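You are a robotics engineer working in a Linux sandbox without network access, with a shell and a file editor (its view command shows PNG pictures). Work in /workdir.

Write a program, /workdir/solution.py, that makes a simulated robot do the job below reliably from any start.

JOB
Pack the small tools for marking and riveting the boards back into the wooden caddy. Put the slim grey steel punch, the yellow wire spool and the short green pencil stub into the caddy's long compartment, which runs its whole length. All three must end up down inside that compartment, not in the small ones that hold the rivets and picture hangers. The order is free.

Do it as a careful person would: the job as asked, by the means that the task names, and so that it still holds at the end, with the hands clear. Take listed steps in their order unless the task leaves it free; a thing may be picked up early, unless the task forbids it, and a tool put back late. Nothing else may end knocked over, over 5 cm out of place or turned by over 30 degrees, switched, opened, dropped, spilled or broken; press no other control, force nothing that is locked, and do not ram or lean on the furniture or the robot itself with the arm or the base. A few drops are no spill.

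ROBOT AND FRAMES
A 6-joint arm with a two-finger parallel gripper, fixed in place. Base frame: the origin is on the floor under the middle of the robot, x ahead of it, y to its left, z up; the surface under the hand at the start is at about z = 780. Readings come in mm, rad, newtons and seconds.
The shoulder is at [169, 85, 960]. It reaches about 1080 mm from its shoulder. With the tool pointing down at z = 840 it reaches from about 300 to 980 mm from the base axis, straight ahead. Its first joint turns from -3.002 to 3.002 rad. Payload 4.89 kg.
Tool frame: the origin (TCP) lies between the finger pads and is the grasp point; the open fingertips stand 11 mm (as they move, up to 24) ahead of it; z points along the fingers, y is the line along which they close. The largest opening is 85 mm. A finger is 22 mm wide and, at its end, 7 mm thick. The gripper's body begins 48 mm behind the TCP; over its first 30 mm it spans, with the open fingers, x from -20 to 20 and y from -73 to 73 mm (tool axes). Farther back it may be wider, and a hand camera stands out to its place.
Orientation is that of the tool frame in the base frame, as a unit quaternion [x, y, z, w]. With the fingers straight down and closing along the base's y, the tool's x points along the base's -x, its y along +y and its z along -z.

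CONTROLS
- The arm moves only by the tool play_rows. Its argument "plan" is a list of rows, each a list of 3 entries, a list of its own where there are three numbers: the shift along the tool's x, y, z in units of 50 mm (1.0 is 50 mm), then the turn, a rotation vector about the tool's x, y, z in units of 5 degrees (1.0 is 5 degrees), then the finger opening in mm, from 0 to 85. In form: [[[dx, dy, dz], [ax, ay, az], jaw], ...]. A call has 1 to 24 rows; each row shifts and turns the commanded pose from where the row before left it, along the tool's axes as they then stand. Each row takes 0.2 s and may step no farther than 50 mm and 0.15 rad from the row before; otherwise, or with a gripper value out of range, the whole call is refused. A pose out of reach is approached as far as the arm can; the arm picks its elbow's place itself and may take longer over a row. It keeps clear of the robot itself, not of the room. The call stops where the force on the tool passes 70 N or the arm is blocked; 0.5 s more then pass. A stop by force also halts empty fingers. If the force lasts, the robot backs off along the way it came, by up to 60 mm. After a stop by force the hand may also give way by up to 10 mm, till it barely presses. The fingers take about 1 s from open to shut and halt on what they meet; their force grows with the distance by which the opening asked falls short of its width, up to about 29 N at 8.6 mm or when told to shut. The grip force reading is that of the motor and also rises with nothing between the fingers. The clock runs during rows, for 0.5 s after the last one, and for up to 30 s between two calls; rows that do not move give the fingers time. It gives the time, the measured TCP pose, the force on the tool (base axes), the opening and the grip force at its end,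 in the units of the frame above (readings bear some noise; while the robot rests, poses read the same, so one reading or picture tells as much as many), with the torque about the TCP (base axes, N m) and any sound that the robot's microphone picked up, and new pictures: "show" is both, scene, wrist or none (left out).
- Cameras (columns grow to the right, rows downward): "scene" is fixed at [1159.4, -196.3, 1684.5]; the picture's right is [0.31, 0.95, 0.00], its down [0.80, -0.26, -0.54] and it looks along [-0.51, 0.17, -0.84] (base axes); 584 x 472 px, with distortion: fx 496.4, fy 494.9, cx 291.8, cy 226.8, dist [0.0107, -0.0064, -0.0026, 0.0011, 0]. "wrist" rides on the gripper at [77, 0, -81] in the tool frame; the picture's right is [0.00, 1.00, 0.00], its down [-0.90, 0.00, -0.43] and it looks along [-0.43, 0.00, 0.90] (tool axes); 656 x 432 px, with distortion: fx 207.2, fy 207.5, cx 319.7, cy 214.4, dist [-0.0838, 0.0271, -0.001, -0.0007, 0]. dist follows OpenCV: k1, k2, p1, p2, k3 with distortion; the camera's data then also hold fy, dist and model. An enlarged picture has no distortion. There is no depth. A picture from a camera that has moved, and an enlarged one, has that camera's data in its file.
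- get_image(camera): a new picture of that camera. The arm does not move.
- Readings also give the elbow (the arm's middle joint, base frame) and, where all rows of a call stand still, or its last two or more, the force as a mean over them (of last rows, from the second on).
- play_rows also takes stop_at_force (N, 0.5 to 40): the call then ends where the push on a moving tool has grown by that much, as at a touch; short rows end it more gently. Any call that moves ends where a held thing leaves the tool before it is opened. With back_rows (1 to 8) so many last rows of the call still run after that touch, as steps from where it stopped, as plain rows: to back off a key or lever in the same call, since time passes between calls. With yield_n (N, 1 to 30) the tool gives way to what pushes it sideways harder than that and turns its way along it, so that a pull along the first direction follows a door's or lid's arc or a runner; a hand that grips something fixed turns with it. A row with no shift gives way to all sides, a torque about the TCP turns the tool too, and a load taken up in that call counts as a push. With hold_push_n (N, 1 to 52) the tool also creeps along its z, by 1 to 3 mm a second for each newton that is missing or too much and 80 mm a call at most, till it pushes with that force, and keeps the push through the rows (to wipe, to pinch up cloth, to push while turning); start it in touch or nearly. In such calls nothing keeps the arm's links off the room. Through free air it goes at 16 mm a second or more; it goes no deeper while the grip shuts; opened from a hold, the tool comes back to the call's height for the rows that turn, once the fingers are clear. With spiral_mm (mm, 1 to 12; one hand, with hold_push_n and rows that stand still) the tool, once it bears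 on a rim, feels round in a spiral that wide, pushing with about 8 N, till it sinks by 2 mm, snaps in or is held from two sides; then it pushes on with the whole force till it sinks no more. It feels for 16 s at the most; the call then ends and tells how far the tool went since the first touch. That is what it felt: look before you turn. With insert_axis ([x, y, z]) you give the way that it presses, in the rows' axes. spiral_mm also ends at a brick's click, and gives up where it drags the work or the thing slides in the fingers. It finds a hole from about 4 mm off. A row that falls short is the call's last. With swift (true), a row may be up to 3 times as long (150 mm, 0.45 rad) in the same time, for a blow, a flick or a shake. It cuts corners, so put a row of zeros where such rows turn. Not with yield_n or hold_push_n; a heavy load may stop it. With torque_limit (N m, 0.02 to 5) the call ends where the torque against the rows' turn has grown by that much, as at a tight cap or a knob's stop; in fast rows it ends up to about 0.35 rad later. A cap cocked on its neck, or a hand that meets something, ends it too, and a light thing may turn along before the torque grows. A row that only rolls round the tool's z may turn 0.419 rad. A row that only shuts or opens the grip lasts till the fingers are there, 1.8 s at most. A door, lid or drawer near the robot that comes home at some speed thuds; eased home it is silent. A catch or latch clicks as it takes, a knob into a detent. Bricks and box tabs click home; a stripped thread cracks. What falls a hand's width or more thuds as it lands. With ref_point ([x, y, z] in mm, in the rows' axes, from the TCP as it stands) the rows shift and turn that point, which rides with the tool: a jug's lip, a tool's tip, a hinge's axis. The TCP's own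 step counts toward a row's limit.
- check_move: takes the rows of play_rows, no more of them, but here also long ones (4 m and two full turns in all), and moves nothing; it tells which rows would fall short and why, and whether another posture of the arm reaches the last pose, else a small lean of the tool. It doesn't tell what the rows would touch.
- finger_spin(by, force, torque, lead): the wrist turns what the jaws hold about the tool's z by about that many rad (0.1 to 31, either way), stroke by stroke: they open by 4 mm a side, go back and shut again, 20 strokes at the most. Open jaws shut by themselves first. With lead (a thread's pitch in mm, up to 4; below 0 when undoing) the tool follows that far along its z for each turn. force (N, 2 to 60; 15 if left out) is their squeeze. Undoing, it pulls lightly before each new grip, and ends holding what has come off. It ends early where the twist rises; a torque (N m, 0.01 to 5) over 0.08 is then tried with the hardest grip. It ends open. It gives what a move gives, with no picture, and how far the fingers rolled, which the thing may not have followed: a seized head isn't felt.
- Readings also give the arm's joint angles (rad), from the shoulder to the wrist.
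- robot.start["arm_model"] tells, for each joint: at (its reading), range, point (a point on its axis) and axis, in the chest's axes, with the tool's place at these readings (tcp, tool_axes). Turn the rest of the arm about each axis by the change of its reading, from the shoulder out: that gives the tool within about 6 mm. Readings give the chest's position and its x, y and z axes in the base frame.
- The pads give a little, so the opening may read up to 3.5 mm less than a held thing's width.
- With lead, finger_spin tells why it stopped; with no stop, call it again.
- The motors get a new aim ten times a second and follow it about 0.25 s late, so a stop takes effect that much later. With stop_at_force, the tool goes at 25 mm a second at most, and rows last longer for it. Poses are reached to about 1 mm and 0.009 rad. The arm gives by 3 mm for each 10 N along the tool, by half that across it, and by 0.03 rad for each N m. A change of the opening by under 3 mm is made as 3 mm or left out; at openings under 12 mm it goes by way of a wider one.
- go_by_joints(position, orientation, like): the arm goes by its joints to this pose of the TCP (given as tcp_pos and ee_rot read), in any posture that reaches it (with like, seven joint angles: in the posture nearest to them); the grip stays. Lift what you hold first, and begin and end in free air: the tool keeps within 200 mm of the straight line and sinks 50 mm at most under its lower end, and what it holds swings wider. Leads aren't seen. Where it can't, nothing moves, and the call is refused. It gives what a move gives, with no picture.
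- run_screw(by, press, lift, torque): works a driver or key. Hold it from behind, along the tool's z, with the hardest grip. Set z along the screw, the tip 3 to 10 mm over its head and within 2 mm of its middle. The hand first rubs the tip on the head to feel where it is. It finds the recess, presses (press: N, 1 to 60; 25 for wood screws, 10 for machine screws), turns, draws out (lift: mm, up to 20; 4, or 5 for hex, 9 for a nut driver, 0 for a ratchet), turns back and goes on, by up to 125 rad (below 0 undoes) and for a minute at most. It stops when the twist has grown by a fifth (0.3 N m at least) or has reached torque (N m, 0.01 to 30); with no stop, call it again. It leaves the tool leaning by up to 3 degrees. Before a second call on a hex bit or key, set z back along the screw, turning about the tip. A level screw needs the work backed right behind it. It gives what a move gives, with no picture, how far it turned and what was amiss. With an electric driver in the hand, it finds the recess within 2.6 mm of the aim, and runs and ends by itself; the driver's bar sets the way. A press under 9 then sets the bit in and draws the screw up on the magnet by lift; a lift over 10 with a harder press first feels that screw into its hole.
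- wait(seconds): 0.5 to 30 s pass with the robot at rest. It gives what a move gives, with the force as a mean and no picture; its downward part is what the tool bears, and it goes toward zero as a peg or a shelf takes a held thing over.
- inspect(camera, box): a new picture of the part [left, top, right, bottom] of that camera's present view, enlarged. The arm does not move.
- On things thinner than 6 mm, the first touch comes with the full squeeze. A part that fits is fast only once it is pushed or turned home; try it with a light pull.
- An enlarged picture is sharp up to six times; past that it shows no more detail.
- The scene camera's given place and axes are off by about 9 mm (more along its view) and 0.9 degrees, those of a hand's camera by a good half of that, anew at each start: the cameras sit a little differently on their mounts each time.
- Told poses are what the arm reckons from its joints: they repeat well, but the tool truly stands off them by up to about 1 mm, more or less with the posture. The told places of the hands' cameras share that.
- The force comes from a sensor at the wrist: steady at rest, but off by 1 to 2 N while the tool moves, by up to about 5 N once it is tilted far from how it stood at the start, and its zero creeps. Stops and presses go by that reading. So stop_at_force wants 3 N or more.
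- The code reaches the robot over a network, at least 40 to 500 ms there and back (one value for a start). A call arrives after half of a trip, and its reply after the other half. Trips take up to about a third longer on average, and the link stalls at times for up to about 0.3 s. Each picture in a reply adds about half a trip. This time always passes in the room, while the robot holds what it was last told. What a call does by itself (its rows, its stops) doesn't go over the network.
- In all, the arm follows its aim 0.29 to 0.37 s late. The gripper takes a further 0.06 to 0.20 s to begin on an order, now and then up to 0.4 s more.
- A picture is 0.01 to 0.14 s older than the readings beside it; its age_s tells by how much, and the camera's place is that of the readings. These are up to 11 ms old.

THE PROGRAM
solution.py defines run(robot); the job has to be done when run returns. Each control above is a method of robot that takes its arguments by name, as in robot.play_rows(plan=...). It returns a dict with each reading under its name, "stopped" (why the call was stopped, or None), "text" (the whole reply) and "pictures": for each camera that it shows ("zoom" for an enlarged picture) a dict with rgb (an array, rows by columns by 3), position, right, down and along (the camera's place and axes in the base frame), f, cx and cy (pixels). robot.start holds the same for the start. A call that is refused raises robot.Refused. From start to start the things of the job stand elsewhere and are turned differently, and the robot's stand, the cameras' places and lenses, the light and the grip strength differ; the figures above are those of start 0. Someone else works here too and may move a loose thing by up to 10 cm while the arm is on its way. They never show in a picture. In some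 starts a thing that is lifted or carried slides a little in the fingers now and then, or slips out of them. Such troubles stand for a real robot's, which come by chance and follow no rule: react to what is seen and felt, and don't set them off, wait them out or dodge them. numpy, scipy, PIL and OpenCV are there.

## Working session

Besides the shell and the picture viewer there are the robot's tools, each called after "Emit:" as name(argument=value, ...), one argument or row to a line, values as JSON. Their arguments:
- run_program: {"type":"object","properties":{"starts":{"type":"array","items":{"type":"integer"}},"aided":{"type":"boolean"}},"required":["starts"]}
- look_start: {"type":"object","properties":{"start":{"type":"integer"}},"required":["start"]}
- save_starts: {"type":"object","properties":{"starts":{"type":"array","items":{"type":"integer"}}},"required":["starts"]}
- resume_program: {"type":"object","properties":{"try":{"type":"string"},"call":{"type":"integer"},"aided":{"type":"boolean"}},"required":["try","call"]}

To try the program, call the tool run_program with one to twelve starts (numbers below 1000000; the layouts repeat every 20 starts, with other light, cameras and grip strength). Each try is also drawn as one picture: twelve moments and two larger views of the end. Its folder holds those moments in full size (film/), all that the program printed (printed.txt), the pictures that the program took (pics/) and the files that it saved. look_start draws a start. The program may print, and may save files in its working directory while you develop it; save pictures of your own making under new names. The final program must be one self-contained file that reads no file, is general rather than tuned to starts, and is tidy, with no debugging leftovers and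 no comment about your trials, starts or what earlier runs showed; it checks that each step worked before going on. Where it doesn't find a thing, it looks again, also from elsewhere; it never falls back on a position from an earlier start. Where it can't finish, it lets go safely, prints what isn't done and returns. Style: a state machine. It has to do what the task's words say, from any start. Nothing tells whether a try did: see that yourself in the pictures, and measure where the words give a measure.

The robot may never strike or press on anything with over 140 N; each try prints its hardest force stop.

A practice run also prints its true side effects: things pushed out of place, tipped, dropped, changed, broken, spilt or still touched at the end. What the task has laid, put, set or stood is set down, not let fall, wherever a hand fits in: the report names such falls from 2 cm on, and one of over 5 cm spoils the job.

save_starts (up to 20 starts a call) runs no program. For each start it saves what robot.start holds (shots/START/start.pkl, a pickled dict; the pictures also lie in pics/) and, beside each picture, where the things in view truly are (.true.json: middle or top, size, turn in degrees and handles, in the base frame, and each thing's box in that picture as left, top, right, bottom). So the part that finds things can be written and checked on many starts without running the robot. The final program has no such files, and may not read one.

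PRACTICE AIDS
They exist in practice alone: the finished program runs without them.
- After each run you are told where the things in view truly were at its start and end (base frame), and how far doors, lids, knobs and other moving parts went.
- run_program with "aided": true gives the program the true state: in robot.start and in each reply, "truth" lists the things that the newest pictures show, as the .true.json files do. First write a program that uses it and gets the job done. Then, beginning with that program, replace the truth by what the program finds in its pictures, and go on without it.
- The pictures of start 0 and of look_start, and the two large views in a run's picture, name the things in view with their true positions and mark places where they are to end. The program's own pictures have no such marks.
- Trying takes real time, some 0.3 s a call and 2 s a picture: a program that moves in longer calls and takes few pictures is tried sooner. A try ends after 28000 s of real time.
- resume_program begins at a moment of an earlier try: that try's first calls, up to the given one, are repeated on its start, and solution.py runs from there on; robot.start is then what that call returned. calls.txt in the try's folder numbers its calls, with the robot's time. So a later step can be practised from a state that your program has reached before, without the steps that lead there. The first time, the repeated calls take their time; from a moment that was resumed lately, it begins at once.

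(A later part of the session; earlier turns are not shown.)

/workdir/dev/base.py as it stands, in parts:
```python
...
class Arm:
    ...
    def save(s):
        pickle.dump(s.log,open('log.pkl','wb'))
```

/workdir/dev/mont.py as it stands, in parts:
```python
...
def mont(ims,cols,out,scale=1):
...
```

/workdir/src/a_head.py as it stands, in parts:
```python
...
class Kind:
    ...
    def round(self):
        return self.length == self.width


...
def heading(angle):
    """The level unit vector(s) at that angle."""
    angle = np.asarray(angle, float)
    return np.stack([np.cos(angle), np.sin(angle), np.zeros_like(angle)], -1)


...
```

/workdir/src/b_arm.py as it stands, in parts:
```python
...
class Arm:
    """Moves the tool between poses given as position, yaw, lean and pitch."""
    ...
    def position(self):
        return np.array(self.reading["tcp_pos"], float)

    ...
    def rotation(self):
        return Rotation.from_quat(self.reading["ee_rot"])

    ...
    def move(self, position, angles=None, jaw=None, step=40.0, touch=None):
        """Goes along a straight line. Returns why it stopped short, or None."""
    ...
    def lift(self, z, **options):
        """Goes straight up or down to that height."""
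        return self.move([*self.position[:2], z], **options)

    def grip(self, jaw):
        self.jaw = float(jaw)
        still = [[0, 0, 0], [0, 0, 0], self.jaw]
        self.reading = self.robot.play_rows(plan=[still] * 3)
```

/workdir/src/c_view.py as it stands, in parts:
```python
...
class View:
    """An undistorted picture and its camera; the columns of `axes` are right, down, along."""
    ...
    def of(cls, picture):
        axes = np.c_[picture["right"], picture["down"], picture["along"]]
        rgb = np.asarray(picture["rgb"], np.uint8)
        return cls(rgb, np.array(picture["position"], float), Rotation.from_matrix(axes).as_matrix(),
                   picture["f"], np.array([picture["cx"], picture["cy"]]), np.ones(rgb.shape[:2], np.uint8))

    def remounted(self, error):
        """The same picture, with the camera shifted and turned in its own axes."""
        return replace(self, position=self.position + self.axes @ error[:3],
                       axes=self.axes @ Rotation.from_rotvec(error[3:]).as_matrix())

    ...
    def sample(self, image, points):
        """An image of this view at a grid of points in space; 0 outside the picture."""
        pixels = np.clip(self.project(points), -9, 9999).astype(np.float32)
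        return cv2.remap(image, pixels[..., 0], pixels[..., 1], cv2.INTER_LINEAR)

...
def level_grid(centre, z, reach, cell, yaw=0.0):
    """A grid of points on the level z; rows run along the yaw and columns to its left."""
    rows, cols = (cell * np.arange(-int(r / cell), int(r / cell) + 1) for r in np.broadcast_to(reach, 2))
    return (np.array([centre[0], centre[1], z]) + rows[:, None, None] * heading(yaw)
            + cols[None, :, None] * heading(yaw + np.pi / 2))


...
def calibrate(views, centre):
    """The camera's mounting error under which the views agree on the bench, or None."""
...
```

```bash
cd /workdir && tr '\n' ';' < runs/007_start107/calls.txt | sed 's/ s play_rows/p/g; s/ s inspect/i/g'; echo; tr '\n' ';' < runs/007_start108/calls.txt | sed 's/ s play_rows/p/g; s/ s inspect/i/g'; echo; python3 - <<'EOF'
import pickle
for s in (107,108):
    L=pickle.load(open(f'runs/007_start{s}/log.pkl','rb'))
    print(s,[(l['tag'],l['reading']['t'],l['reading']['stopped']) for l in L if l['reading']['stopped']])
    print([(l['tag'],l['reading']['t']) for l in L[8:]])
EOF
```

```text
1 2.7p;2 3.0i;3 5.4p;4 5.8i;5 9.5p;6 9.9i;7 12.4p;8 12.8i;9 16.6p;10 16.9i;11 20.7p;12 21.0i;13 24.8p;14 25.1i;15 28.3p;16 28.6i;17 30.6p;18 36.4p;19 36.7i;20 38.5p;21 44.1p;22 44.5i;23 46.5p;24 46.8i;25 48.8p;26 50.4p;27 52.6p;28 54.4p;29 54.7i;30 57.4p;31 63.0p;32 63.4i;33 68.3p;34 70.1p;35 72.0p;36 73.8p;37 76.4p;38 76.7i;39 78.5p;40 82.9p;41 83.2i;42 85.2p;43 85.6i;44 87.6p;45 89.4p;46 90.8p;47 93.7p;48 95.5p;49 95.8i;50 98.5p;51 104.3p;52 106.5p;53 106.8i;54 111.4p;55 113.2p;56 115.0p;57 116.9p;58 121.1p;59 121.4i;60 123.2p;61 126.4p;62 126.7i;63 128.7p;64 129.1i;65 131.1p;66 132.7p;67 134.5p;68 136.3p;69 136.6i;70 138.6p;71 140.2p;72 140.6i;73 142.6p;74 142.9i;75 144.9p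;76 146.6p;77 148.8p;78 150.6p;79 151.0i;80 153.6p;81 159.4p;82 159.7i;83 164.3p;84 166.1p;85 167.9p;86 169.7p;87 174.7p;88 175.0i;
1 2.5p;2 2.6i;3 4.6p;4 4.7i;5 8.2p;6 8.3i;7 10.5p;8 10.6i;9 14.0p;10 14.1i;11 17.5p;12 17.6i;13 21.0p;14 21.1i;15 23.9p;16 24.0i;17 25.6p;18 31.1p;19 31.2i;20 32.6p;21 36.9p;22 37.0i;23 38.6p;24 38.7i;25 40.4p;26 41.7p;27 43.7p;28 45.3p;29 45.4i;30 47.6p;31 51.8p;32 51.9i;33 56.2p;34 57.8p;35 59.3p;36 60.8p;37 63.0p;38 63.1i;39 64.4p;40 68.5p;41 68.7i;42 70.2p;43 70.4i;44 72.0p;45 73.3p;46 75.2p;47 76.7p;48 76.8i;49 79.1p;50 84.6p;51 86.5p;52 86.6i;53 90.6p;54 92.2p;55 93.7p;56 95.2p;57 99.1p;58 99.2i;59 100.6p;60 103.5p;61 103.7i;62 105.2p;63 105.3i;64 106.9p;65 108.3p;66 109.8p;67 111.3p;68 111.4i;69 113.0p;70 116.7p;71 116.8i;72 118.4p;73 118.5i;74 120.1p;75 121.3p;76 123.0p;77 124.5p;78 124.7i;79 126.2p;80 127.6p;81 127.7i;82 129.3p;83 129.4i;84 131.0p;85 132.3p;86 134.0p;87 135.5p;88 135.7i;
107 []
[('caddy', 36.4), ('far_punch', 44.1), ('near_punch', 46.5), ('held_punch', 54.4), ('hover_punch', 63.0), ('caddy', 76.4), ('far_spool', 82.9), ('near_spool', 85.2), ('held_spool', 95.5), ('hover_spool', 106.5), ('caddy', 121.1), ('far_pencil', 126.4), ('near_pencil', 128.7), ('held_pencil', 136.3), ('far_pencil', 140.2), ('near_pencil', 142.6), ('held_pencil', 150.6), ('hover_pencil', 159.4), ('caddy', 174.7)]
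108 []
[('caddy', 31.1), ('far_punch', 36.9), ('near_punch', 38.6), ('held_punch', 45.3), ('hover_punch', 51.8), ('caddy', 63.0), ('far_spool', 68.5), ('near_spool', 70.2), ('held_spool', 76.7), ('hover_spool', 86.5), ('caddy', 99.1), ('far_pencil', 103.5), ('near_pencil', 105.2), ('held_pencil', 111.3), ('far_pencil', 116.7), ('near_pencil', 118.4), ('held_pencil', 124.5), ('far_pencil', 127.6), ('near_pencil', 129.3), ('held_pencil', 135.5)]
```

View /workdir/runs/007_start107/film.png

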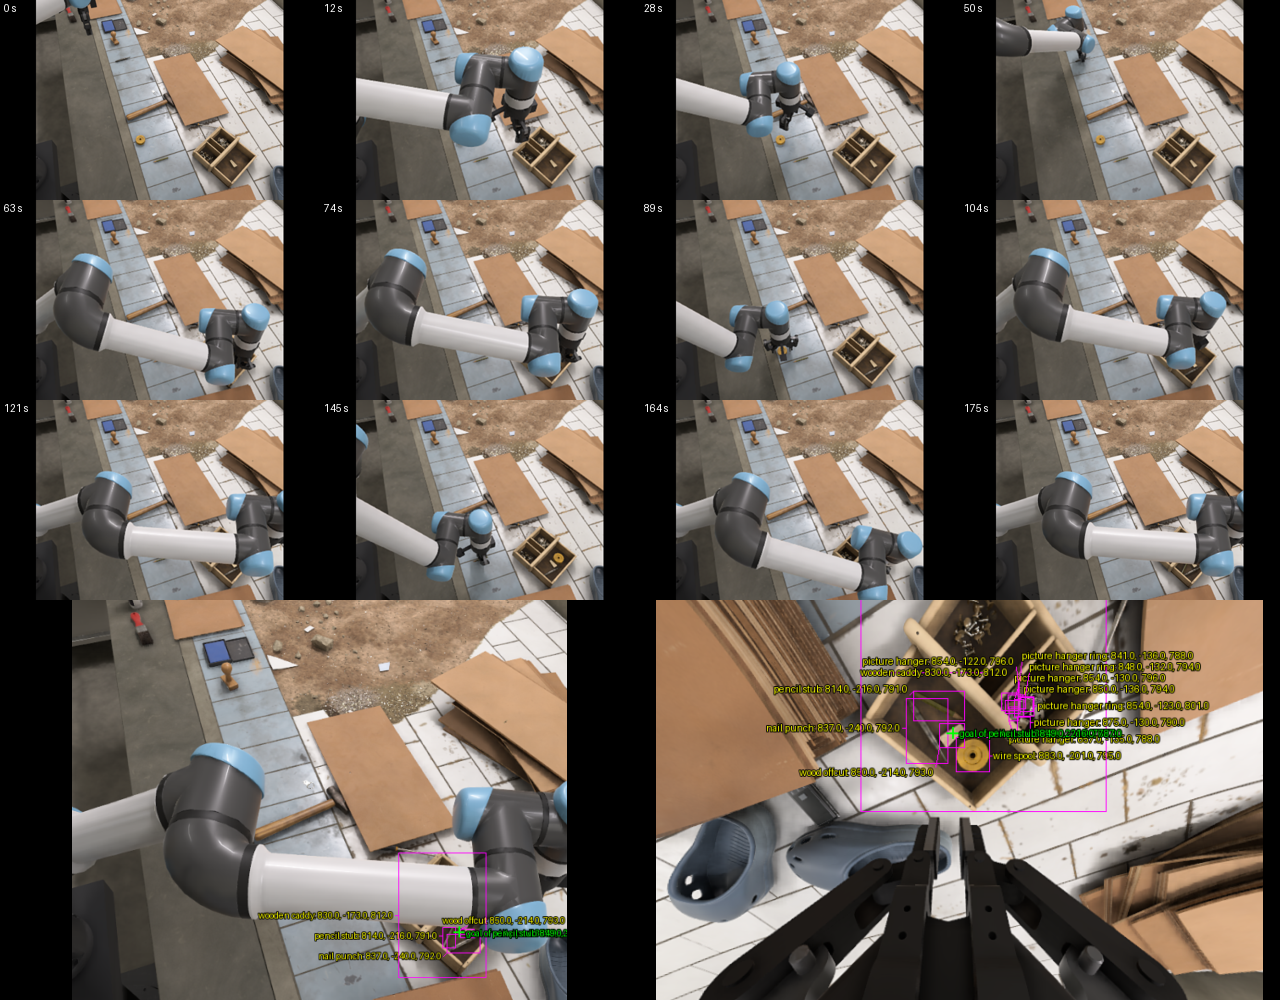

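```bash
cd /workdir && cat > solution.py <<'EOF'
def run(robot):
    print(robot.start['text'][:500])
EOF
```

```text
(no output)
```

Emit:
resume_program(
  try="007_start107",
  call=45,
)

```text
start 107: the program ran to its end; ended at 90 s after 0 calls; force stops 0; side effects: none; picture: runs/008_start107/film.png
truly, at the start (base frame, mm): nail punch middle [572.0, 528.0, 785.0], turned 7.0 degrees; caddy tool compartment top [849.0, -216.0, 787.0], turned -66.0 degrees; wire spool middle [526.0, 12.0, 788.0], turned 139.0 degrees; pencil stub middle [581.0, -100.0, 783.0], turned -90.0 degrees; picture hanger middle [663.0, 257.0, 781.0], turned -150.0 degrees; rubber stamp middle [560.0, 690.0, 819.0], turned -75.0 degrees
truly, at the end (base frame, mm): nail punch middle [837.0, -240.0, 792.0], turned 6.0 degrees; caddy tool compartment top [849.0, -216.0, 787.0], turned -66.0 degrees; wire spool middle [518.0, -41.0, 788.0], turned 141.0 degrees; pencil stub middle [581.0, -100.0, 783.0], turned -90.0 degrees; screwdriver middle [819.0, -10.0, 789.0], turned -31.0 degrees; hammer middle [613.0, 155.0, 792.0], turned -171.0 degrees; picture hanger middle [663.0, 257.0, 781.0], turned -150.0 degrees; wooden caddy middle [830.0, -173.0, 812.0], turned -66.0 degrees; picture hanger middle [850.0, -97.0, 793.0], turned 147.0 degrees; picture hanger ring middle [856.0, -107.0, 800.0], turned to 26.5 degrees (shut 0.0, open 100.0); picture hanger middle [854.0, -122.0, 796.0], turned 166.0 degrees; picture hanger middle [850.0, -136.0, 794.0], turned 162.0 degrees; picture hanger ring middle [854.0, -123.0, 801.0], turned to 29.6 degrees (shut 0.0, open 100.0); picture hanger middle [854.0, -130.0, 796.0], turned -106.0 degrees; picture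 hanger middle [869.0, -110.0, 797.0], turned -90.0 degrees; picture hanger middle [875.0, -130.0, 790.0], turned -138.0 degrees
truly, parts that move: picture hanger ring turns from 0 (shut) to 100 (open) degrees: 29.5 at the start, 29.5 to 29.6 on the way, 29.6 at the end; picture hanger ring turns from 0 (shut) to 100 (open) degrees: 26.7 at the start, 26.5 to 26.7 on the way, 26.5 at the end
t: 89.4
tcp_pos: [518.6, -41.6, 809.8]
ee_rot: [-0.649, 0.761, 0.001, -0.002]
contact_force: [-0.2, 0.7, 0.4]
wrist_torque: [-0.1, -0.03, 0.05]
gripper_width: 58.9
grasp_force: 0.0
joint angles: [-0.384, 0.267, 0.0, 2.25, 2.513, 1.573, -1.796]
elbow: [167.0, -35.0, 1370.1]
joints allow a turn about the tool's z of: [4.712, -1.222]
chest position: [-0.1, -0.0, 960.0]
chest axes: [[1.0, 0.0, 0.0], [0.0, 1.0, 0.0], [0.0, 0.0, 1.0]]
```

Emit:
resume_program(
  try="007_start107",
  call=47,
)

```text
start 107: the program ran to its end; ended at 94 s after 0 calls; force stops 0; side effects: spool is still touched; picture: runs/009_start107/film.png
truly, at the start (base frame, mm): nail punch middle [572.0, 528.0, 785.0], turned 7.0 degrees; caddy tool compartment top [849.0, -216.0, 787.0], turned -66.0 degrees; wire spool middle [526.0, 12.0, 788.0], turned 139.0 degrees; pencil stub middle [581.0, -100.0, 783.0], turned -90.0 degrees; picture hanger middle [663.0, 257.0, 781.0], turned -150.0 degrees; rubber stamp middle [560.0, 690.0, 819.0], turned -75.0 degrees
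truly, at the end (base frame, mm): nail punch middle [837.0, -240.0, 792.0], turned 6.0 degrees; caddy tool compartment top [849.0, -216.0, 787.0], turned -66.0 degrees; wire spool middle [517.0, -41.0, 788.0], turned 141.0 degrees; pencil stub middle [581.0, -100.0, 783.0], turned -90.0 degrees; screwdriver middle [819.0, -10.0, 789.0], turned -31.0 degrees; hammer middle [613.0, 155.0, 792.0], turned -171.0 degrees; picture hanger middle [663.0, 257.0, 781.0], turned -150.0 degrees; wooden caddy middle [830.0, -173.0, 812.0], turned -66.0 degrees; picture hanger middle [850.0, -97.0, 793.0], turned 147.0 degrees; picture hanger ring middle [856.0, -107.0, 800.0], turned to 26.5 degrees (shut 0.0, open 100.0); picture hanger middle [854.0, -122.0, 796.0], turned 166.0 degrees; picture hanger middle [850.0, -136.0, 794.0], turned 162.0 degrees; picture hanger ring middle [854.0, -123.0, 801.0], turned to 29.6 degrees (shut 0.0, open 100.0); picture hanger middle [854.0, -130.0, 796.0], turned -106.0 degrees; picture hanger middle [869.0, -110.0, 797.0], turned -90.0 degrees; picture hanger middle [875.0, -130.0, 790.0], turned -138.0 degrees
truly, parts that move: picture hanger ring turns from 0 (shut) to 100 (open) degrees: 26.5 at the start, 26.5 to 26.5 on the way, 26.5 at the end; picture hanger ring turns from 0 (shut) to 100 (open) degrees: 29.6 at the start, 29.6 to 29.6 on the way, 29.6 at the end
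t: 93.7
tcp_pos: [517.2, -41.1, 804.0]
ee_rot: [-0.649, 0.761, 0.001, -0.002]
contact_force: [-0.2, 0.4, 0.9]
mean force: [-0.23, 0.36, 1.08]
wrist_torque: [-0.08, -0.04, 0.03]
gripper_width: 40.3
grasp_force: 36.4
joint angles: [-0.384, 0.279, 0.0, 2.257, 2.534, 1.574, -1.796]
elbow: [170.9, -37.0, 1369.1]
joints allow a turn about the tool's z of: [4.712, -1.222]
chest position: [-0.1, -0.0, 960.0]
chest axes: [[1.0, 0.0, 0.0], [0.0, 1.0, 0.0], [0.0, 0.0, 1.0]]
```

Emit:
resume_program(
  try="007_start107",
  call=67,
)

```text
start 107: the program ran to its end; ended at 135 s after 0 calls; force stops 1, the hardest at 111 N; side effects: pencil stub is still touched; picture: runs/010_start107/film.png
truly, at the start (base frame, mm): nail punch middle [572.0, 528.0, 785.0], turned 7.0 degrees; caddy tool compartment top [849.0, -216.0, 787.0], turned -66.0 degrees; wire spool middle [526.0, 12.0, 788.0], turned 139.0 degrees; pencil stub middle [581.0, -100.0, 783.0], turned -90.0 degrees; picture hanger middle [663.0, 257.0, 781.0], turned -150.0 degrees; rubber stamp middle [560.0, 690.0, 819.0], turned -75.0 degrees
truly, at the end (base frame, mm): nail punch middle [837.0, -240.0, 792.0], turned 6.0 degrees; caddy tool compartment top [849.0, -216.0, 787.0], turned -66.0 degrees; wire spool middle [883.0, -201.0, 795.0], turned -59.0 degrees; pencil stub middle [580.0, -100.0, 783.0], turned -89.0 degrees; screwdriver middle [819.0, -10.0, 789.0], turned -31.0 degrees; wooden caddy middle [830.0, -173.0, 812.0], turned -66.0 degrees; picture hanger middle [850.0, -97.0, 793.0], turned 147.0 degrees; picture hanger middle [850.0, -136.0, 794.0], turned 161.0 degrees; picture hanger middle [854.0, -130.0, 796.0], turned -106.0 degrees; picture hanger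 middle [854.0, -122.0, 796.0], turned 166.0 degrees; picture hanger ring middle [854.0, -123.0, 801.0], turned to 29.6 degrees (shut 0.0, open 100.0); picture hanger ring middle [856.0, -107.0, 800.0], turned to 26.5 degrees (shut 0.0, open 100.0); picture hanger middle [869.0, -110.0, 797.0], turned -90.0 degrees; hammer middle [613.0, 155.0, 792.0], turned -171.0 degrees; wood offcut middle [850.0, -214.0, 793.0], turned -75.0 degrees; picture hanger middle [875.0, -130.0, 790.0], turned -138.0 degrees
truly, parts that move: picture hanger ring turns from 0 (shut) to 100 (open) degrees: 26.5 at the start, 26.5 to 26.5 on the way, 26.5 at the end; picture hanger ring turns from 0 (shut) to 100 (open) degrees: 29.6 at the start, 29.6 to 29.6 on the way, 29.6 at the end
t: 134.5
tcp_pos: [580.8, -101.4, 810.1]
ee_rot: [-0.003, 1.0, 0.0, 0.0]
contact_force: [-3.2, 1.7, 6.0]
mean force: [-1.05, 1.16, 3.99]
wrist_torque: [-0.03, -0.17, 0.03]
gripper_width: 0.0
grasp_force: 28.5
joint angles: [-0.447, 0.393, 0.0, 2.053, 2.443, 1.571, -0.454]
elbow: [208.9, -64.0, 1353.1]
joints allow a turn about the tool's z of: [3.491, -2.618]
chest position: [-0.2, -0.0, 960.0]
chest axes: [[1.0, 0.0, 0.0002], [0.0, 1.0, 0.0], [-0.0002, 0.0, 1.0]]
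stops so far: 1, the hardest at
```

```bash
cd /workdir && cat > dev/exp1.py <<'EOF'
def run(robot):
    arm=Arm(robot); T={}
    def look():
        for t in robot.get_image(camera='wrist')['truth']: T[t['name']]=t
    def now():
        for t in arm.reading.get('truth',[]): T[t['name']]=t
        return np.array(T['pencil stub']['centre'])
    arm.move([600,-120,1000],[0,0,0],jaw=24); look(); c=now()
    arm.move([*c[:2],850],[0,0,0]); look()
    rng=np.random.default_rng(1)
    for rep in range(3):
      for press,jaw in ((0,0),(0,4),(1,0),(1,4),(2,0),(0.5,2)):
        c=now()+[0,rng.uniform(-1.5,1.5),0]
        arm.move([*c[:2],818],[0,0,0],jaw=22)
        s=arm.move([*c[:2],798],[0,0,0],step=2,touch=4); z0=arm.position[2]; f0=arm.reading['contact_force'][2]
        if press: arm.reading=robot.play_rows(plan=[[[0,0,press/50],[0,0,0],22]])
        z1=arm.position[2]; f1=arm.reading['contact_force'][2]
        arm.grip(jaw); z2=arm.position[2]; f2=arm.reading['contact_force'][2]; w=arm.opening; st=arm.reading['stopped']; g=arm.reading['grasp_force']
        s=arm.lift(z2+18); 
        ih=arm.rotation.inv().apply(now()-arm.position).round(1)
        print(press,jaw,'z',z0,z1,z2,'f',f0,f1,f2,'w',w,arm.opening,'g',g,'in',ih[2],(st or '')[:40],(s or '')[17:40])
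        if arm.opening>3: arm.lift(800,step=2,touch=4)
        arm.grip(22)
EOF
cat src/a_head.py src/b_arm.py dev/exp1.py > solution.py
```

```text
(no output)
```

Emit:
run_program(
  starts=[107,104,100],
  aided=true,
)

```text
start 107: the program ran to its end; ended at 263 s after 124 calls; force stops 0; side effects: none; picture: runs/011_start107/film.png
truly, at the start (base frame, mm): nail punch middle [572.0, 528.0, 785.0], turned 7.0 degrees; caddy tool compartment top [849.0, -216.0, 787.0], turned -66.0 degrees; wire spool middle [526.0, 12.0, 788.0], turned 139.0 degrees; pencil stub middle [581.0, -100.0, 783.0], turned -90.0 degrees; picture hanger middle [663.0, 257.0, 781.0], turned -150.0 degrees; rubber stamp middle [560.0, 690.0, 819.0], turned -75.0 degrees
truly, at the end (base frame, mm): nail punch middle [572.0, 528.0, 785.0], turned 7.0 degrees; caddy tool compartment top [849.0, -216.0, 787.0], turned -66.0 degrees; wire spool middle [526.0, 12.0, 788.0], turned 139.0 degrees; pencil stub middle [580.0, -97.0, 784.0], turned -90.0 degrees; screwdriver middle [819.0, -10.0, 789.0], turned -31.0 degrees; wooden caddy middle [830.0, -173.0, 812.0], turned -66.0 degrees; picture hanger middle [850.0, -97.0, 793.0], turned 147.0 degrees; picture hanger middle [850.0, -136.0, 795.0], turned 162.0 degrees; picture hanger middle [854.0, -130.0, 797.0], turned -106.0 degrees; picture hanger middle [854.0, -122.0, 796.0], turned 166.0 degrees; picture hanger ring middle [854.0, -123.0, 801.0], turned to 29.5 degrees (shut 0.0, open 100.0); picture hanger ring middle [856.0, -107.0, 800.0], turned to 26.7 degrees (shut 0.0, open 100.0); hammer middle [613.0, 155.0, 792.0], turned -171.0 degrees; picture hanger middle [869.0, -110.0, 798.0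], turned -90.0 degrees; picture hanger middle [875.0, -130.0, 790.0], turned -138.0 degrees; wood offcut middle [851.0, -214.0, 793.0], turned -78.0 degrees
truly, parts that move: picture hanger ring turns from 0 (shut) to 100 (open) degrees: 29.5 at the start, 29.5 to 29.5 on the way, 29.5 at the end; picture hanger ring turns from 0 (shut) to 100 (open) degrees: 26.7 at the start, 26.7 to 26.7 on the way, 26.7 at the end
0 0 z 803.9 803.9 804.1 f 2.3 2.3 2.2 w 7.1 7.1 g 36.4 in 20.8  
0 4 z 804.0 804.0 804.2 f 2.2 2.2 1.6 w 7.1 7.1 g 32.0 in 21.1  
1 0 z 804.0 804.0 804.1 f 1.5 3.9 4.0 w 7.1 7.1 g 36.7 in 20.8  
1 4 z 804.0 804.0 804.1 f 1.5 3.4 3.3 w 6.5 6.5 g 33.4 in 20.0  
2 0 z 804.1 804.1 804.2 f 1.4 5.7 5.5 w 7.1 7.1 g 36.5 in 20.8  
0.5 2 z 804.0 804.0 804.1 f 0.8 0.8 3.4 w 7.1 7.1 g 34.9 in 20.4  
0 0 z 803.9 803.9 804.1 f 1.3 1.3 1.0 w 7.1 7.1 g 36.3 in 21.2  
0 4 z 803.9 803.9 804.1 f 1.5 1.5 1.2 w 7.1 7.1 g 34.2 in 21.0  
1 0 z 804.0 804.0 804.1 f 2.4 4.5 5.9 w 7.1 7.1 g 36.1 in 21.1  
1 4 z 803.9 803.9 804.0 f 0.9 4.0 2.8 w 7.1 7.1 g 33.8 in 20.6  
2 0 z 804.1 804.1 804.2 f 2.4 7.0 5.9 w 7.1 7.1 g 35.7 in 20.8  
0.5 2 z 804.0 804.0 804.1 f 1.7 1.5 3.8 w 6.5 6.5 g 35.9 in 19.6  
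0 0 z 803.9 803.9 804.1 f 1.5 1.5 1.7 w 6.8 6.8 g 36.8 in 20.8  
0 4 z 804.1 804.1 804.3 f 1.2 1.2 1.2 w 6.8 6.8 g 34.1 in 21.0  
1 0 z 804.0 804.0 804.1 f 1.2 3.6 3.3 w 6.5 6.5 g 36.1 in 20.4  
1 4 z 804.1 804.1 804.2 f 1.3 3.5 3.4 w 6.5 6.5 g 36.3 in 20.8  
2 0 z 804.0 804.0 804.1 f 1.5 6.5 4.8 w 7.1 7.1 g 35.9 in 20.6  
0.5 2 z 803.9 803.9 804.0 f 0.9 0.1 3.5 w 6.5 6.5 g 35.7 in 20.9

start 104: the program ran to its end; ended at 226 s after 124 calls; force stops 0; side effects: none; picture: runs/011_start104/film.png
truly, at the start (base frame, mm): nail punch middle [561.0, 335.0, 785.0], turned -90.0 degrees; caddy tool compartment top [849.0, -266.0, 787.0], turned -66.0 degrees; wire spool middle [599.0, -4.0, 788.0], turned -112.0 degrees; pencil stub middle [581.0, -150.0, 783.0], turned -90.0 degrees; hammer middle [613.0, 105.0, 792.0], turned -171.0 degrees; screwdriver middle [819.0, -60.0, 789.0], turned -31.0 degrees
truly, at the end (base frame, mm): nail punch middle [561.0, 335.0, 785.0], turned -90.0 degrees; caddy tool compartment top [849.0, -266.0, 787.0], turned -66.0 degrees; wire spool middle [599.0, -4.0, 788.0], turned -112.0 degrees; pencil stub middle [581.0, -168.0, 783.0], turned 90.0 degrees; screwdriver middle [819.0, -60.0, 789.0], turned -31.0 degrees; wooden caddy middle [830.0, -223.0, 812.0], turned -66.0 degrees; picture hanger middle [835.0, -172.0, 792.0], turned -125.0 degrees; picture hanger middle [850.0, -147.0, 793.0], turned 147.0 degrees; picture hanger middle [869.0, -160.0, 798.0], turned -90.0 degrees; wood offcut middle [851.0, -264.0, 793.0], turned -78.0 degrees; hammer middle [613.0, 105.0, 792.0], turned -171.0 degrees; phone wake key middle [837.0, -502.0, 793.0], slid to -0.0 (shut 0.0, open 1.0); mobile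 phone middle [839.0, -502.0, 786.0], turned -87.0 degrees; blank board middle [668.0, -581.0, 793.0], turned -89.0 degrees; blank board middle [668.0, -583.0, 784.0], turned -89.0 degrees; blank board middle [667.0, -584.0, 787.0], turned -89.0 degrees
truly, parts that move: picture hanger ring turns from 0 (shut) to 100 (open) degrees: -2.9 at the start, -2.9 to -2.9 on the way, -2.9 at the end; phone wake key slides from 0 (shut) to 1 (open) mm: -0 at the start, -0 to -0 on the way, -0 at the end
0 0 z 803.9 803.9 804.1 f 0.4 0.4 0.4 w 7.0 7.0 g 39.4 in 21.0  
0 4 z 804.0 804.0 804.3 f 0.0 0.0 -0.3 w 6.1 6.1 g 38.4 in 19.3  
1 0 z 804.0 804.0 804.1 f 0.6 2.9 3.1 w 6.1 6.1 g 38.8 in 19.6  
1 4 z 804.0 803.9 804.0 f 0.6 3.0 2.7 w 7.0 7.0 g 35.4 in 21.0  
2 0 z 804.0 803.9 804.1 f 0.4 5.5 4.8 w 7.0 7.0 g 39.6 in 20.9  
0.5 2 z 804.1 804.1 804.2 f 0.4 0.4 3.0 w 6.4 6.1 g 39.1 in 20.2  
0 0 z 804.0 804.0 804.2 f 0.3 0.3 0.3 w 7.0 7.0 g 39.2 in 21.2  
0 4 z 804.1 804.1 804.3 f 0.3 0.3 0.2 w 7.0 7.0 g 35.6 in 21.0  
1 0 z 803.9 803.9 804.0 f 0.1 3.1 2.7 w 7.0 7.0 g 39.4 in 20.8  
1 4 z 804.2 804.2 804.3 f 0.4 3.2 2.8 w 6.4 6.4 g 36.0 in 19.8  
2 0 z 803.9 803.8 804.0 f 0.3 5.4 5.1 w 6.4 6.4 g 38.5 in 19.5  
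0.5 2 z 803.9 803.9 804.0 f 0.2 0.2 3.0 w 7.0 7.0 g 38.8 in 20.7  
0 0 z 803.9 803.9 804.0 f -0.2 -0.2 0.3 w 7.0 7.0 g 39.3 in 20.8  
0 4 z 804.1 804.1 804.3 f 0.3 0.3 0.3 w 7.0 7.0 g 34.7 in 21.2  
1 0 z 804.0 804.0 804.1 f 0.0 2.7 2.6 w 7.0 7.0 g 39.3 in 20.8  
1 4 z 803.9 803.9 804.0 f 0.3 2.8 2.7 w 7.0 7.0 g 33.3 in 21.0  
2 0 z 804.1 804.0 804.2 f 0.2 5.3 5.9 w 6.4 6.4 g 39.2 in 20.8  
0.5 2 z 804.0 804.0 804.1 f 0.3 0.0 2.8 w 7.0 7.0 g 38.4 in 21.2

start 100: the program ran to its end; ended at 224 s after 124 calls; force stops 0; side effects: none; picture: runs/011_start100/film.png
truly, at the start (base frame, mm): nail punch middle [676.0, 354.0, 785.0], turned -117.0 degrees; caddy tool compartment top [849.0, -216.0, 787.0], turned -66.0 degrees; wire spool middle [553.0, 23.0, 788.0], turned -115.0 degrees; pencil stub middle [581.0, -100.0, 783.0], turned -90.0 degrees; picture hanger middle [663.0, 257.0, 781.0], turned -150.0 degrees; picture hanger ring middle [671.0, 243.0, 781.0], turned to -2.9 degrees (shut 0.0, open 100.0); hammer middle [613.0, 155.0, 792.0], turned -171.0 degrees; rubber stamp middle [560.0, 690.0, 819.0], turned -75.0 degrees
truly, at the end (base frame, mm): nail punch middle [676.0, 354.0, 785.0], turned -117.0 degrees; caddy tool compartment top [849.0, -216.0, 787.0], turned -66.0 degrees; wire spool middle [553.0, 23.0, 788.0], turned -115.0 degrees; pencil stub middle [582.0, -115.0, 783.0], turned 90.0 degrees; screwdriver middle [819.0, -10.0, 789.0], turned -31.0 degrees; wooden caddy middle [830.0, -173.0, 812.0], turned -66.0 degrees; picture hanger middle [835.0, -122.0, 792.0], turned -125.0 degrees; picture hanger ring middle [839.0, -125.0, 794.0], turned to 5.9 degrees (shut 0.0, open 100.0); picture hanger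 middle [850.0, -97.0, 793.0], turned 147.0 degrees; picture hanger middle [850.0, -136.0, 795.0], turned 162.0 degrees; picture hanger middle [854.0, -130.0, 797.0], turned -106.0 degrees; picture hanger middle [854.0, -122.0, 796.0], turned 166.0 degrees; picture hanger ring middle [854.0, -123.0, 801.0], turned to 29.5 degrees (shut 0.0, open 100.0); picture hanger ring middle [856.0, -107.0, 800.0], turned to 26.7 degrees (shut 0.0, open 100.0); picture hanger middle [857.0, -135.0, 788.0], turned -86.0 degrees; picture hanger middle [856.0, -123.0, 793.0], turned 156.0 degrees
truly, parts that move: picture hanger ring turns from 0 (shut) to 100 (open) degrees: -2.9 at the start, -2.9 to -2.9 on the way, -2.9 at the end; picture hanger ring turns from 0 (shut) to 100 (open) degrees: 5.9 at the start, 5.9 to 5.9 on the way, 5.9 at the end; picture hanger ring turns from 0 (shut) to 100 (open) degrees: 29.5 at the start, 29.5 to 29.5 on the way, 29.5 at the end; picture hanger ring turns from 0 (shut) to 100 (open) degrees: 26.7 at the start, 26.7 to 26.7 on the way, 26.7 at the end
0 0 z 804.2 804.2 804.4 f 1.2 1.2 1.5 w 7.1 7.1 g 35.6 in 20.9  
0 4 z 803.9 803.9 804.0 f 0.5 0.5 0.4 w 7.1 7.1 g 31.3 in 20.2  
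1 0 z 803.9 803.9 804.0 f 1.3 3.6 3.4 w 7.1 7.1 g 35.2 in 21.4  
1 4 z 803.9 803.8 804.0 f 0.2 3.1 2.9 w 7.1 7.1 g 30.6 in 21.0  
2 0 z 804.1 804.0 804.2 f 0.3 5.8 5.1 w 6.4 6.4 g 34.7 in 20.9  
0.5 2 z 804.1 804.1 804.2 f 0.2 0.3 3.1 w 6.4 6.4 g 34.9 in 21.0  
0 0 z 804.1 804.1 804.2 f 0.6 0.6 1.2 w 7.1 7.1 g 35.8 in 21.0  
0 4 z 804.0 804.0 804.2 f 1.0 1.0 0.5 w 7.1 7.1 g 31.2 in 21.2  
1 0 z 804.0 803.9 804.1 f 1.1 3.8 3.8 w 7.1 7.1 g 35.4 in 21.1  
1 4 z 804.0 803.9 804.1 f 1.0 2.8 2.4 w 6.4 6.4 g 33.2 in 20.2  
2 0 z 804.0 803.9 804.1 f 0.0 5.1 6.8 w 7.1 7.1 g 35.0 in 20.8  
0.5 2 z 804.1 804.1 804.2 f 0.5 0.5 2.7 w 7.1 7.1 g 33.7 in 20.3  
0 0 z 804.2 804.2 804.4 f 0.3 0.3 1.0 w 7.1 7.1 g 35.5 in 21.1  
0 4 z 804.2 804.2 804.4 f 1.1 1.1 0.7 w 7.1 7.1 g 30.7 in 20.9  
1 0 z 804.1 804.1 804.2 f 0.6 3.2 2.7 w 6.4 6.4 g 34.7 in 20.2  
1 4 z 803.9 803.9 804.0 f 0.7 3.4 3.1 w 7.1 7.1 g 31.5 in 21.1  
2 0 z 804.2 804.1 804.3 f 0.6 5.9 5.4 w 7.1 7.1 g 20.6 in 21.0  
0.5 2 z 804.2 804.2 804.3 f 1.1 1.1 4.9 w 7.1 7.1 g 34.1 in 20.8
```

```bash
cd /workdir && cat > dev/lib.py <<'EOF'
import pickle,time,sys,glob,os
sys.path.insert(0,'/workdir/dev'); from mont import mont
for n in sorted(glob.glob('/workdir/src/[a-e]_*.py')): exec(compile(open(n).read(),n,'exec'))
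RUNS=sorted(glob.glob('/workdir/runs/00[67]_start*'))
def load(run):
    L=pickle.load(open(run+'/log.pkl','rb'))
    for l in L: l['raw']=View.of(l['pic']); l['T']={t['name']:t for t in l['truth']}
    f='/tmp/cal_'+os.path.basename(run)+'.npy'
    if not os.path.exists(f):
        e=calibrate([l['raw'] for l in L[:8]],(620,0)); np.save(f,e)
    e=np.load(f)
    for l in L: l['v']=l['raw'].remounted(e)
    return L,e
EOF
cat > dev/t1.py <<'EOF'
from lib import *
np.set_printoptions(linewidth=200,suppress=True)
print('lum warm green: spool pencil punch rim cfloor board hammer blue white')
for run in RUNS:
    t=time.time(); L,e=load(run); T={}
    for l in L[:9]: T.update(l['T'])
    o=np.array(T['caddy tool compartment']['top']); y=np.radians(T['caddy tool compartment']['yaw']); p=np.array(T['pencil stub']['centre'])
    def col(i,P,r=2):
        g=level_grid(P,P[2],r,1); c=np.log(L[i]['v'].sample(L[i]['v'].rgb,g).reshape(-1,3).mean(0)+4)
        return '%3d %5.2f %5.2f|'%(np.exp(c.mean()),c[0]-c[2],c[1]-(c[0]+c[2])/2)
    print(run[-3:],col(3,np.array(T['wire spool']['centre'])+[12,0,8]),col(3,p+[8,0,2],1),col(0,np.array(T['nail punch']['centre'])),col(2,o-48*heading(y)+[0,0,58]),col(2,o+30*heading(y+1.57),8),col(2,p+[260,250,5]),col(3,p+[0,252,20]),col(3,p+[0,-40,0],10),col(2,p+[120,120,0],10))
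    print('    cal',e[:3].round(1),np.degrees(e[3:]).round(2),round(time.time()-t,1))
EOF
python3 dev/t1.py
```

```text
lum warm green: spool pencil punch rim cfloor board hammer blue white
100 125  1.10  0.31| 102  0.49  0.23|  96  0.03  0.00| 188  0.27  0.03|  74  0.42  0.01| 146  0.41 -0.01| 140  0.51  0.04| 164 -0.14  0.00| 159 -0.02 -0.00|
    cal [5.7 0.5 0.4] [-0.07  0.   -0.02] 1.4
117 109  1.02  0.30|  88  0.43  0.23|  74  0.03  0.03| 168  0.25  0.05|  67  0.42  0.04| 131  0.42  0.02| 130  0.50  0.06| 150 -0.16  0.02| 143 -0.05  0.02|
    cal [1.3 0.  9.3] [ 0.41  0.32 -0.6 ] 1.5
101 133  0.89  0.23|  89  0.49  0.24|  75  0.06  0.02| 198  0.29  0.05|  75  0.44  0.03| 153  0.43  0.01| 133  0.49  0.05| 149 -0.14  0.01| 166 -0.01  0.01|
    cal [ 1.2  1.4 -2.7] [ 0.21 -0.09  0.26] 1.5
102 135  0.92  0.17|  98  0.54  0.17|  85  0.21 -0.00| 192  0.42  0.03|  73  0.60  0.02| 148  0.59 -0.00| 143  0.64  0.04| 158  0.02 -0.00| 160  0.14 -0.00|
    cal [ 3.2 -5.9 -4.3] [ 0.45 -0.06 -0.24] 1.4
103 151  1.08  0.26| 113  0.58  0.20| 173  0.18  0.02| 206  0.41  0.05|  79  0.60  0.03| 160  0.59  0.01| 168  0.61  0.05| 182  0.02  0.01| 174  0.13  0.01|
    cal [2.8 3.9 6.2] [ 0.54 -0.15 -0.2 ] 1.2
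104 131  1.04  0.28|  99  0.47  0.21|  90  0.08  0.00| 209  0.29  0.04|  81  0.44  0.02| 160  0.46 -0.00| 138  0.53  0.04| 155 -0.11  0.00| 180  0.00 -0.00|
    cal [-1.3  6.9 -6.8] [-0.02 -0.5  -0.22] 1.3
105 137  1.06  0.23|  95  0.67  0.23|  95  0.29  0.03| 194  0.49  0.06|  72  0.69  0.05| 149  0.68  0.04| 141  0.77  0.09| 159  0.08  0.03| 166  0.20  0.02|
    cal [-3.7  4.8 15.5] [-0.29  0.12  0.08] 1.4
106 119  0.79  0.21|  83  0.39  0.22|  77 -0.01  0.02| 169  0.22  0.04|  64  0.37  0.03| 135  0.37  0.01| 122  0.47  0.05| 137 -0.20  0.02| 147 -0.07  0.01|
    cal [-2.1  3.2  9.5] [-0.08  0.47 -0.03] 1.5
107  93  1.16  0.27|  85  0.62  0.22|  80  0.20  0.01| 184  0.41  0.04|  72  0.57  0.02| 140  0.58  0.00| 119  0.68  0.05| 143  0.00  0.01| 152  0.13  0.00|
    cal [  0.8   3.1 -10.9] [ 0.03  0.35 -0.28] 1.4
108  82  1.28  0.35|  64  0.58  0.23|  56  0.15  0.02| 136  0.38  0.04|  50  0.55  0.03| 107  0.54  0.01|  95  0.62  0.04| 108 -0.05  0.01| 117  0.07  0.01|
    cal [ 5.9  4.7 -0.2] [-0.55 -0.18  0.18] 1.3
109  83  1.19  0.25|  61  0.56  0.16|  73  0.21 -0.01| 139  0.44  0.02|  52  0.62  0.01| 107  0.62 -0.02| 102  0.62  0.00| 110  0.01 -0.02| 120  0.14 -0.02|
    cal [ 2.7 -2.5  5. ] [ 0.08 -0.23 -0.05] 1.2
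```

```bash
cd /workdir && cat > dev/t2.py <<'EOF'
from lib import *
ims=[]
for run in RUNS:
    L,e=load(run); t=L[0]['T']['nail punch']; row=[]
    for l in (L[0],L[10]):
        g=level_grid(t['centre'],784.5,(17,60),0.25,np.radians(t['yaw']-90)); row.append(l['v'].sample(l['v'].rgb,g)[...,::-1])
    l=[l for l in L if l['tag']=='caddy'][1]; t=l['T']['nail punch']
    g=level_grid(t['centre'],791,(17,60),0.25,np.radians(t['yaw']-90)); row.append(l['v'].sample(l['v'].rgb,g)[...,::-1])
    for r in row:
        r=r.copy()
        for x in range(-50,51,10): cv2.line(r,(240+4*x,0),(240+4*x,8 if x else 18),(0,0,255))
        cv2.line(r,(0,68),(20,68),(0,0,255)); cv2.line(r,(460,68),(480,68),(0,0,255)); ims.append(r)
mont(ims[:30],3,'/tmp/m.png')
EOF
python3 dev/t2.py
```

```text
(no output)
```

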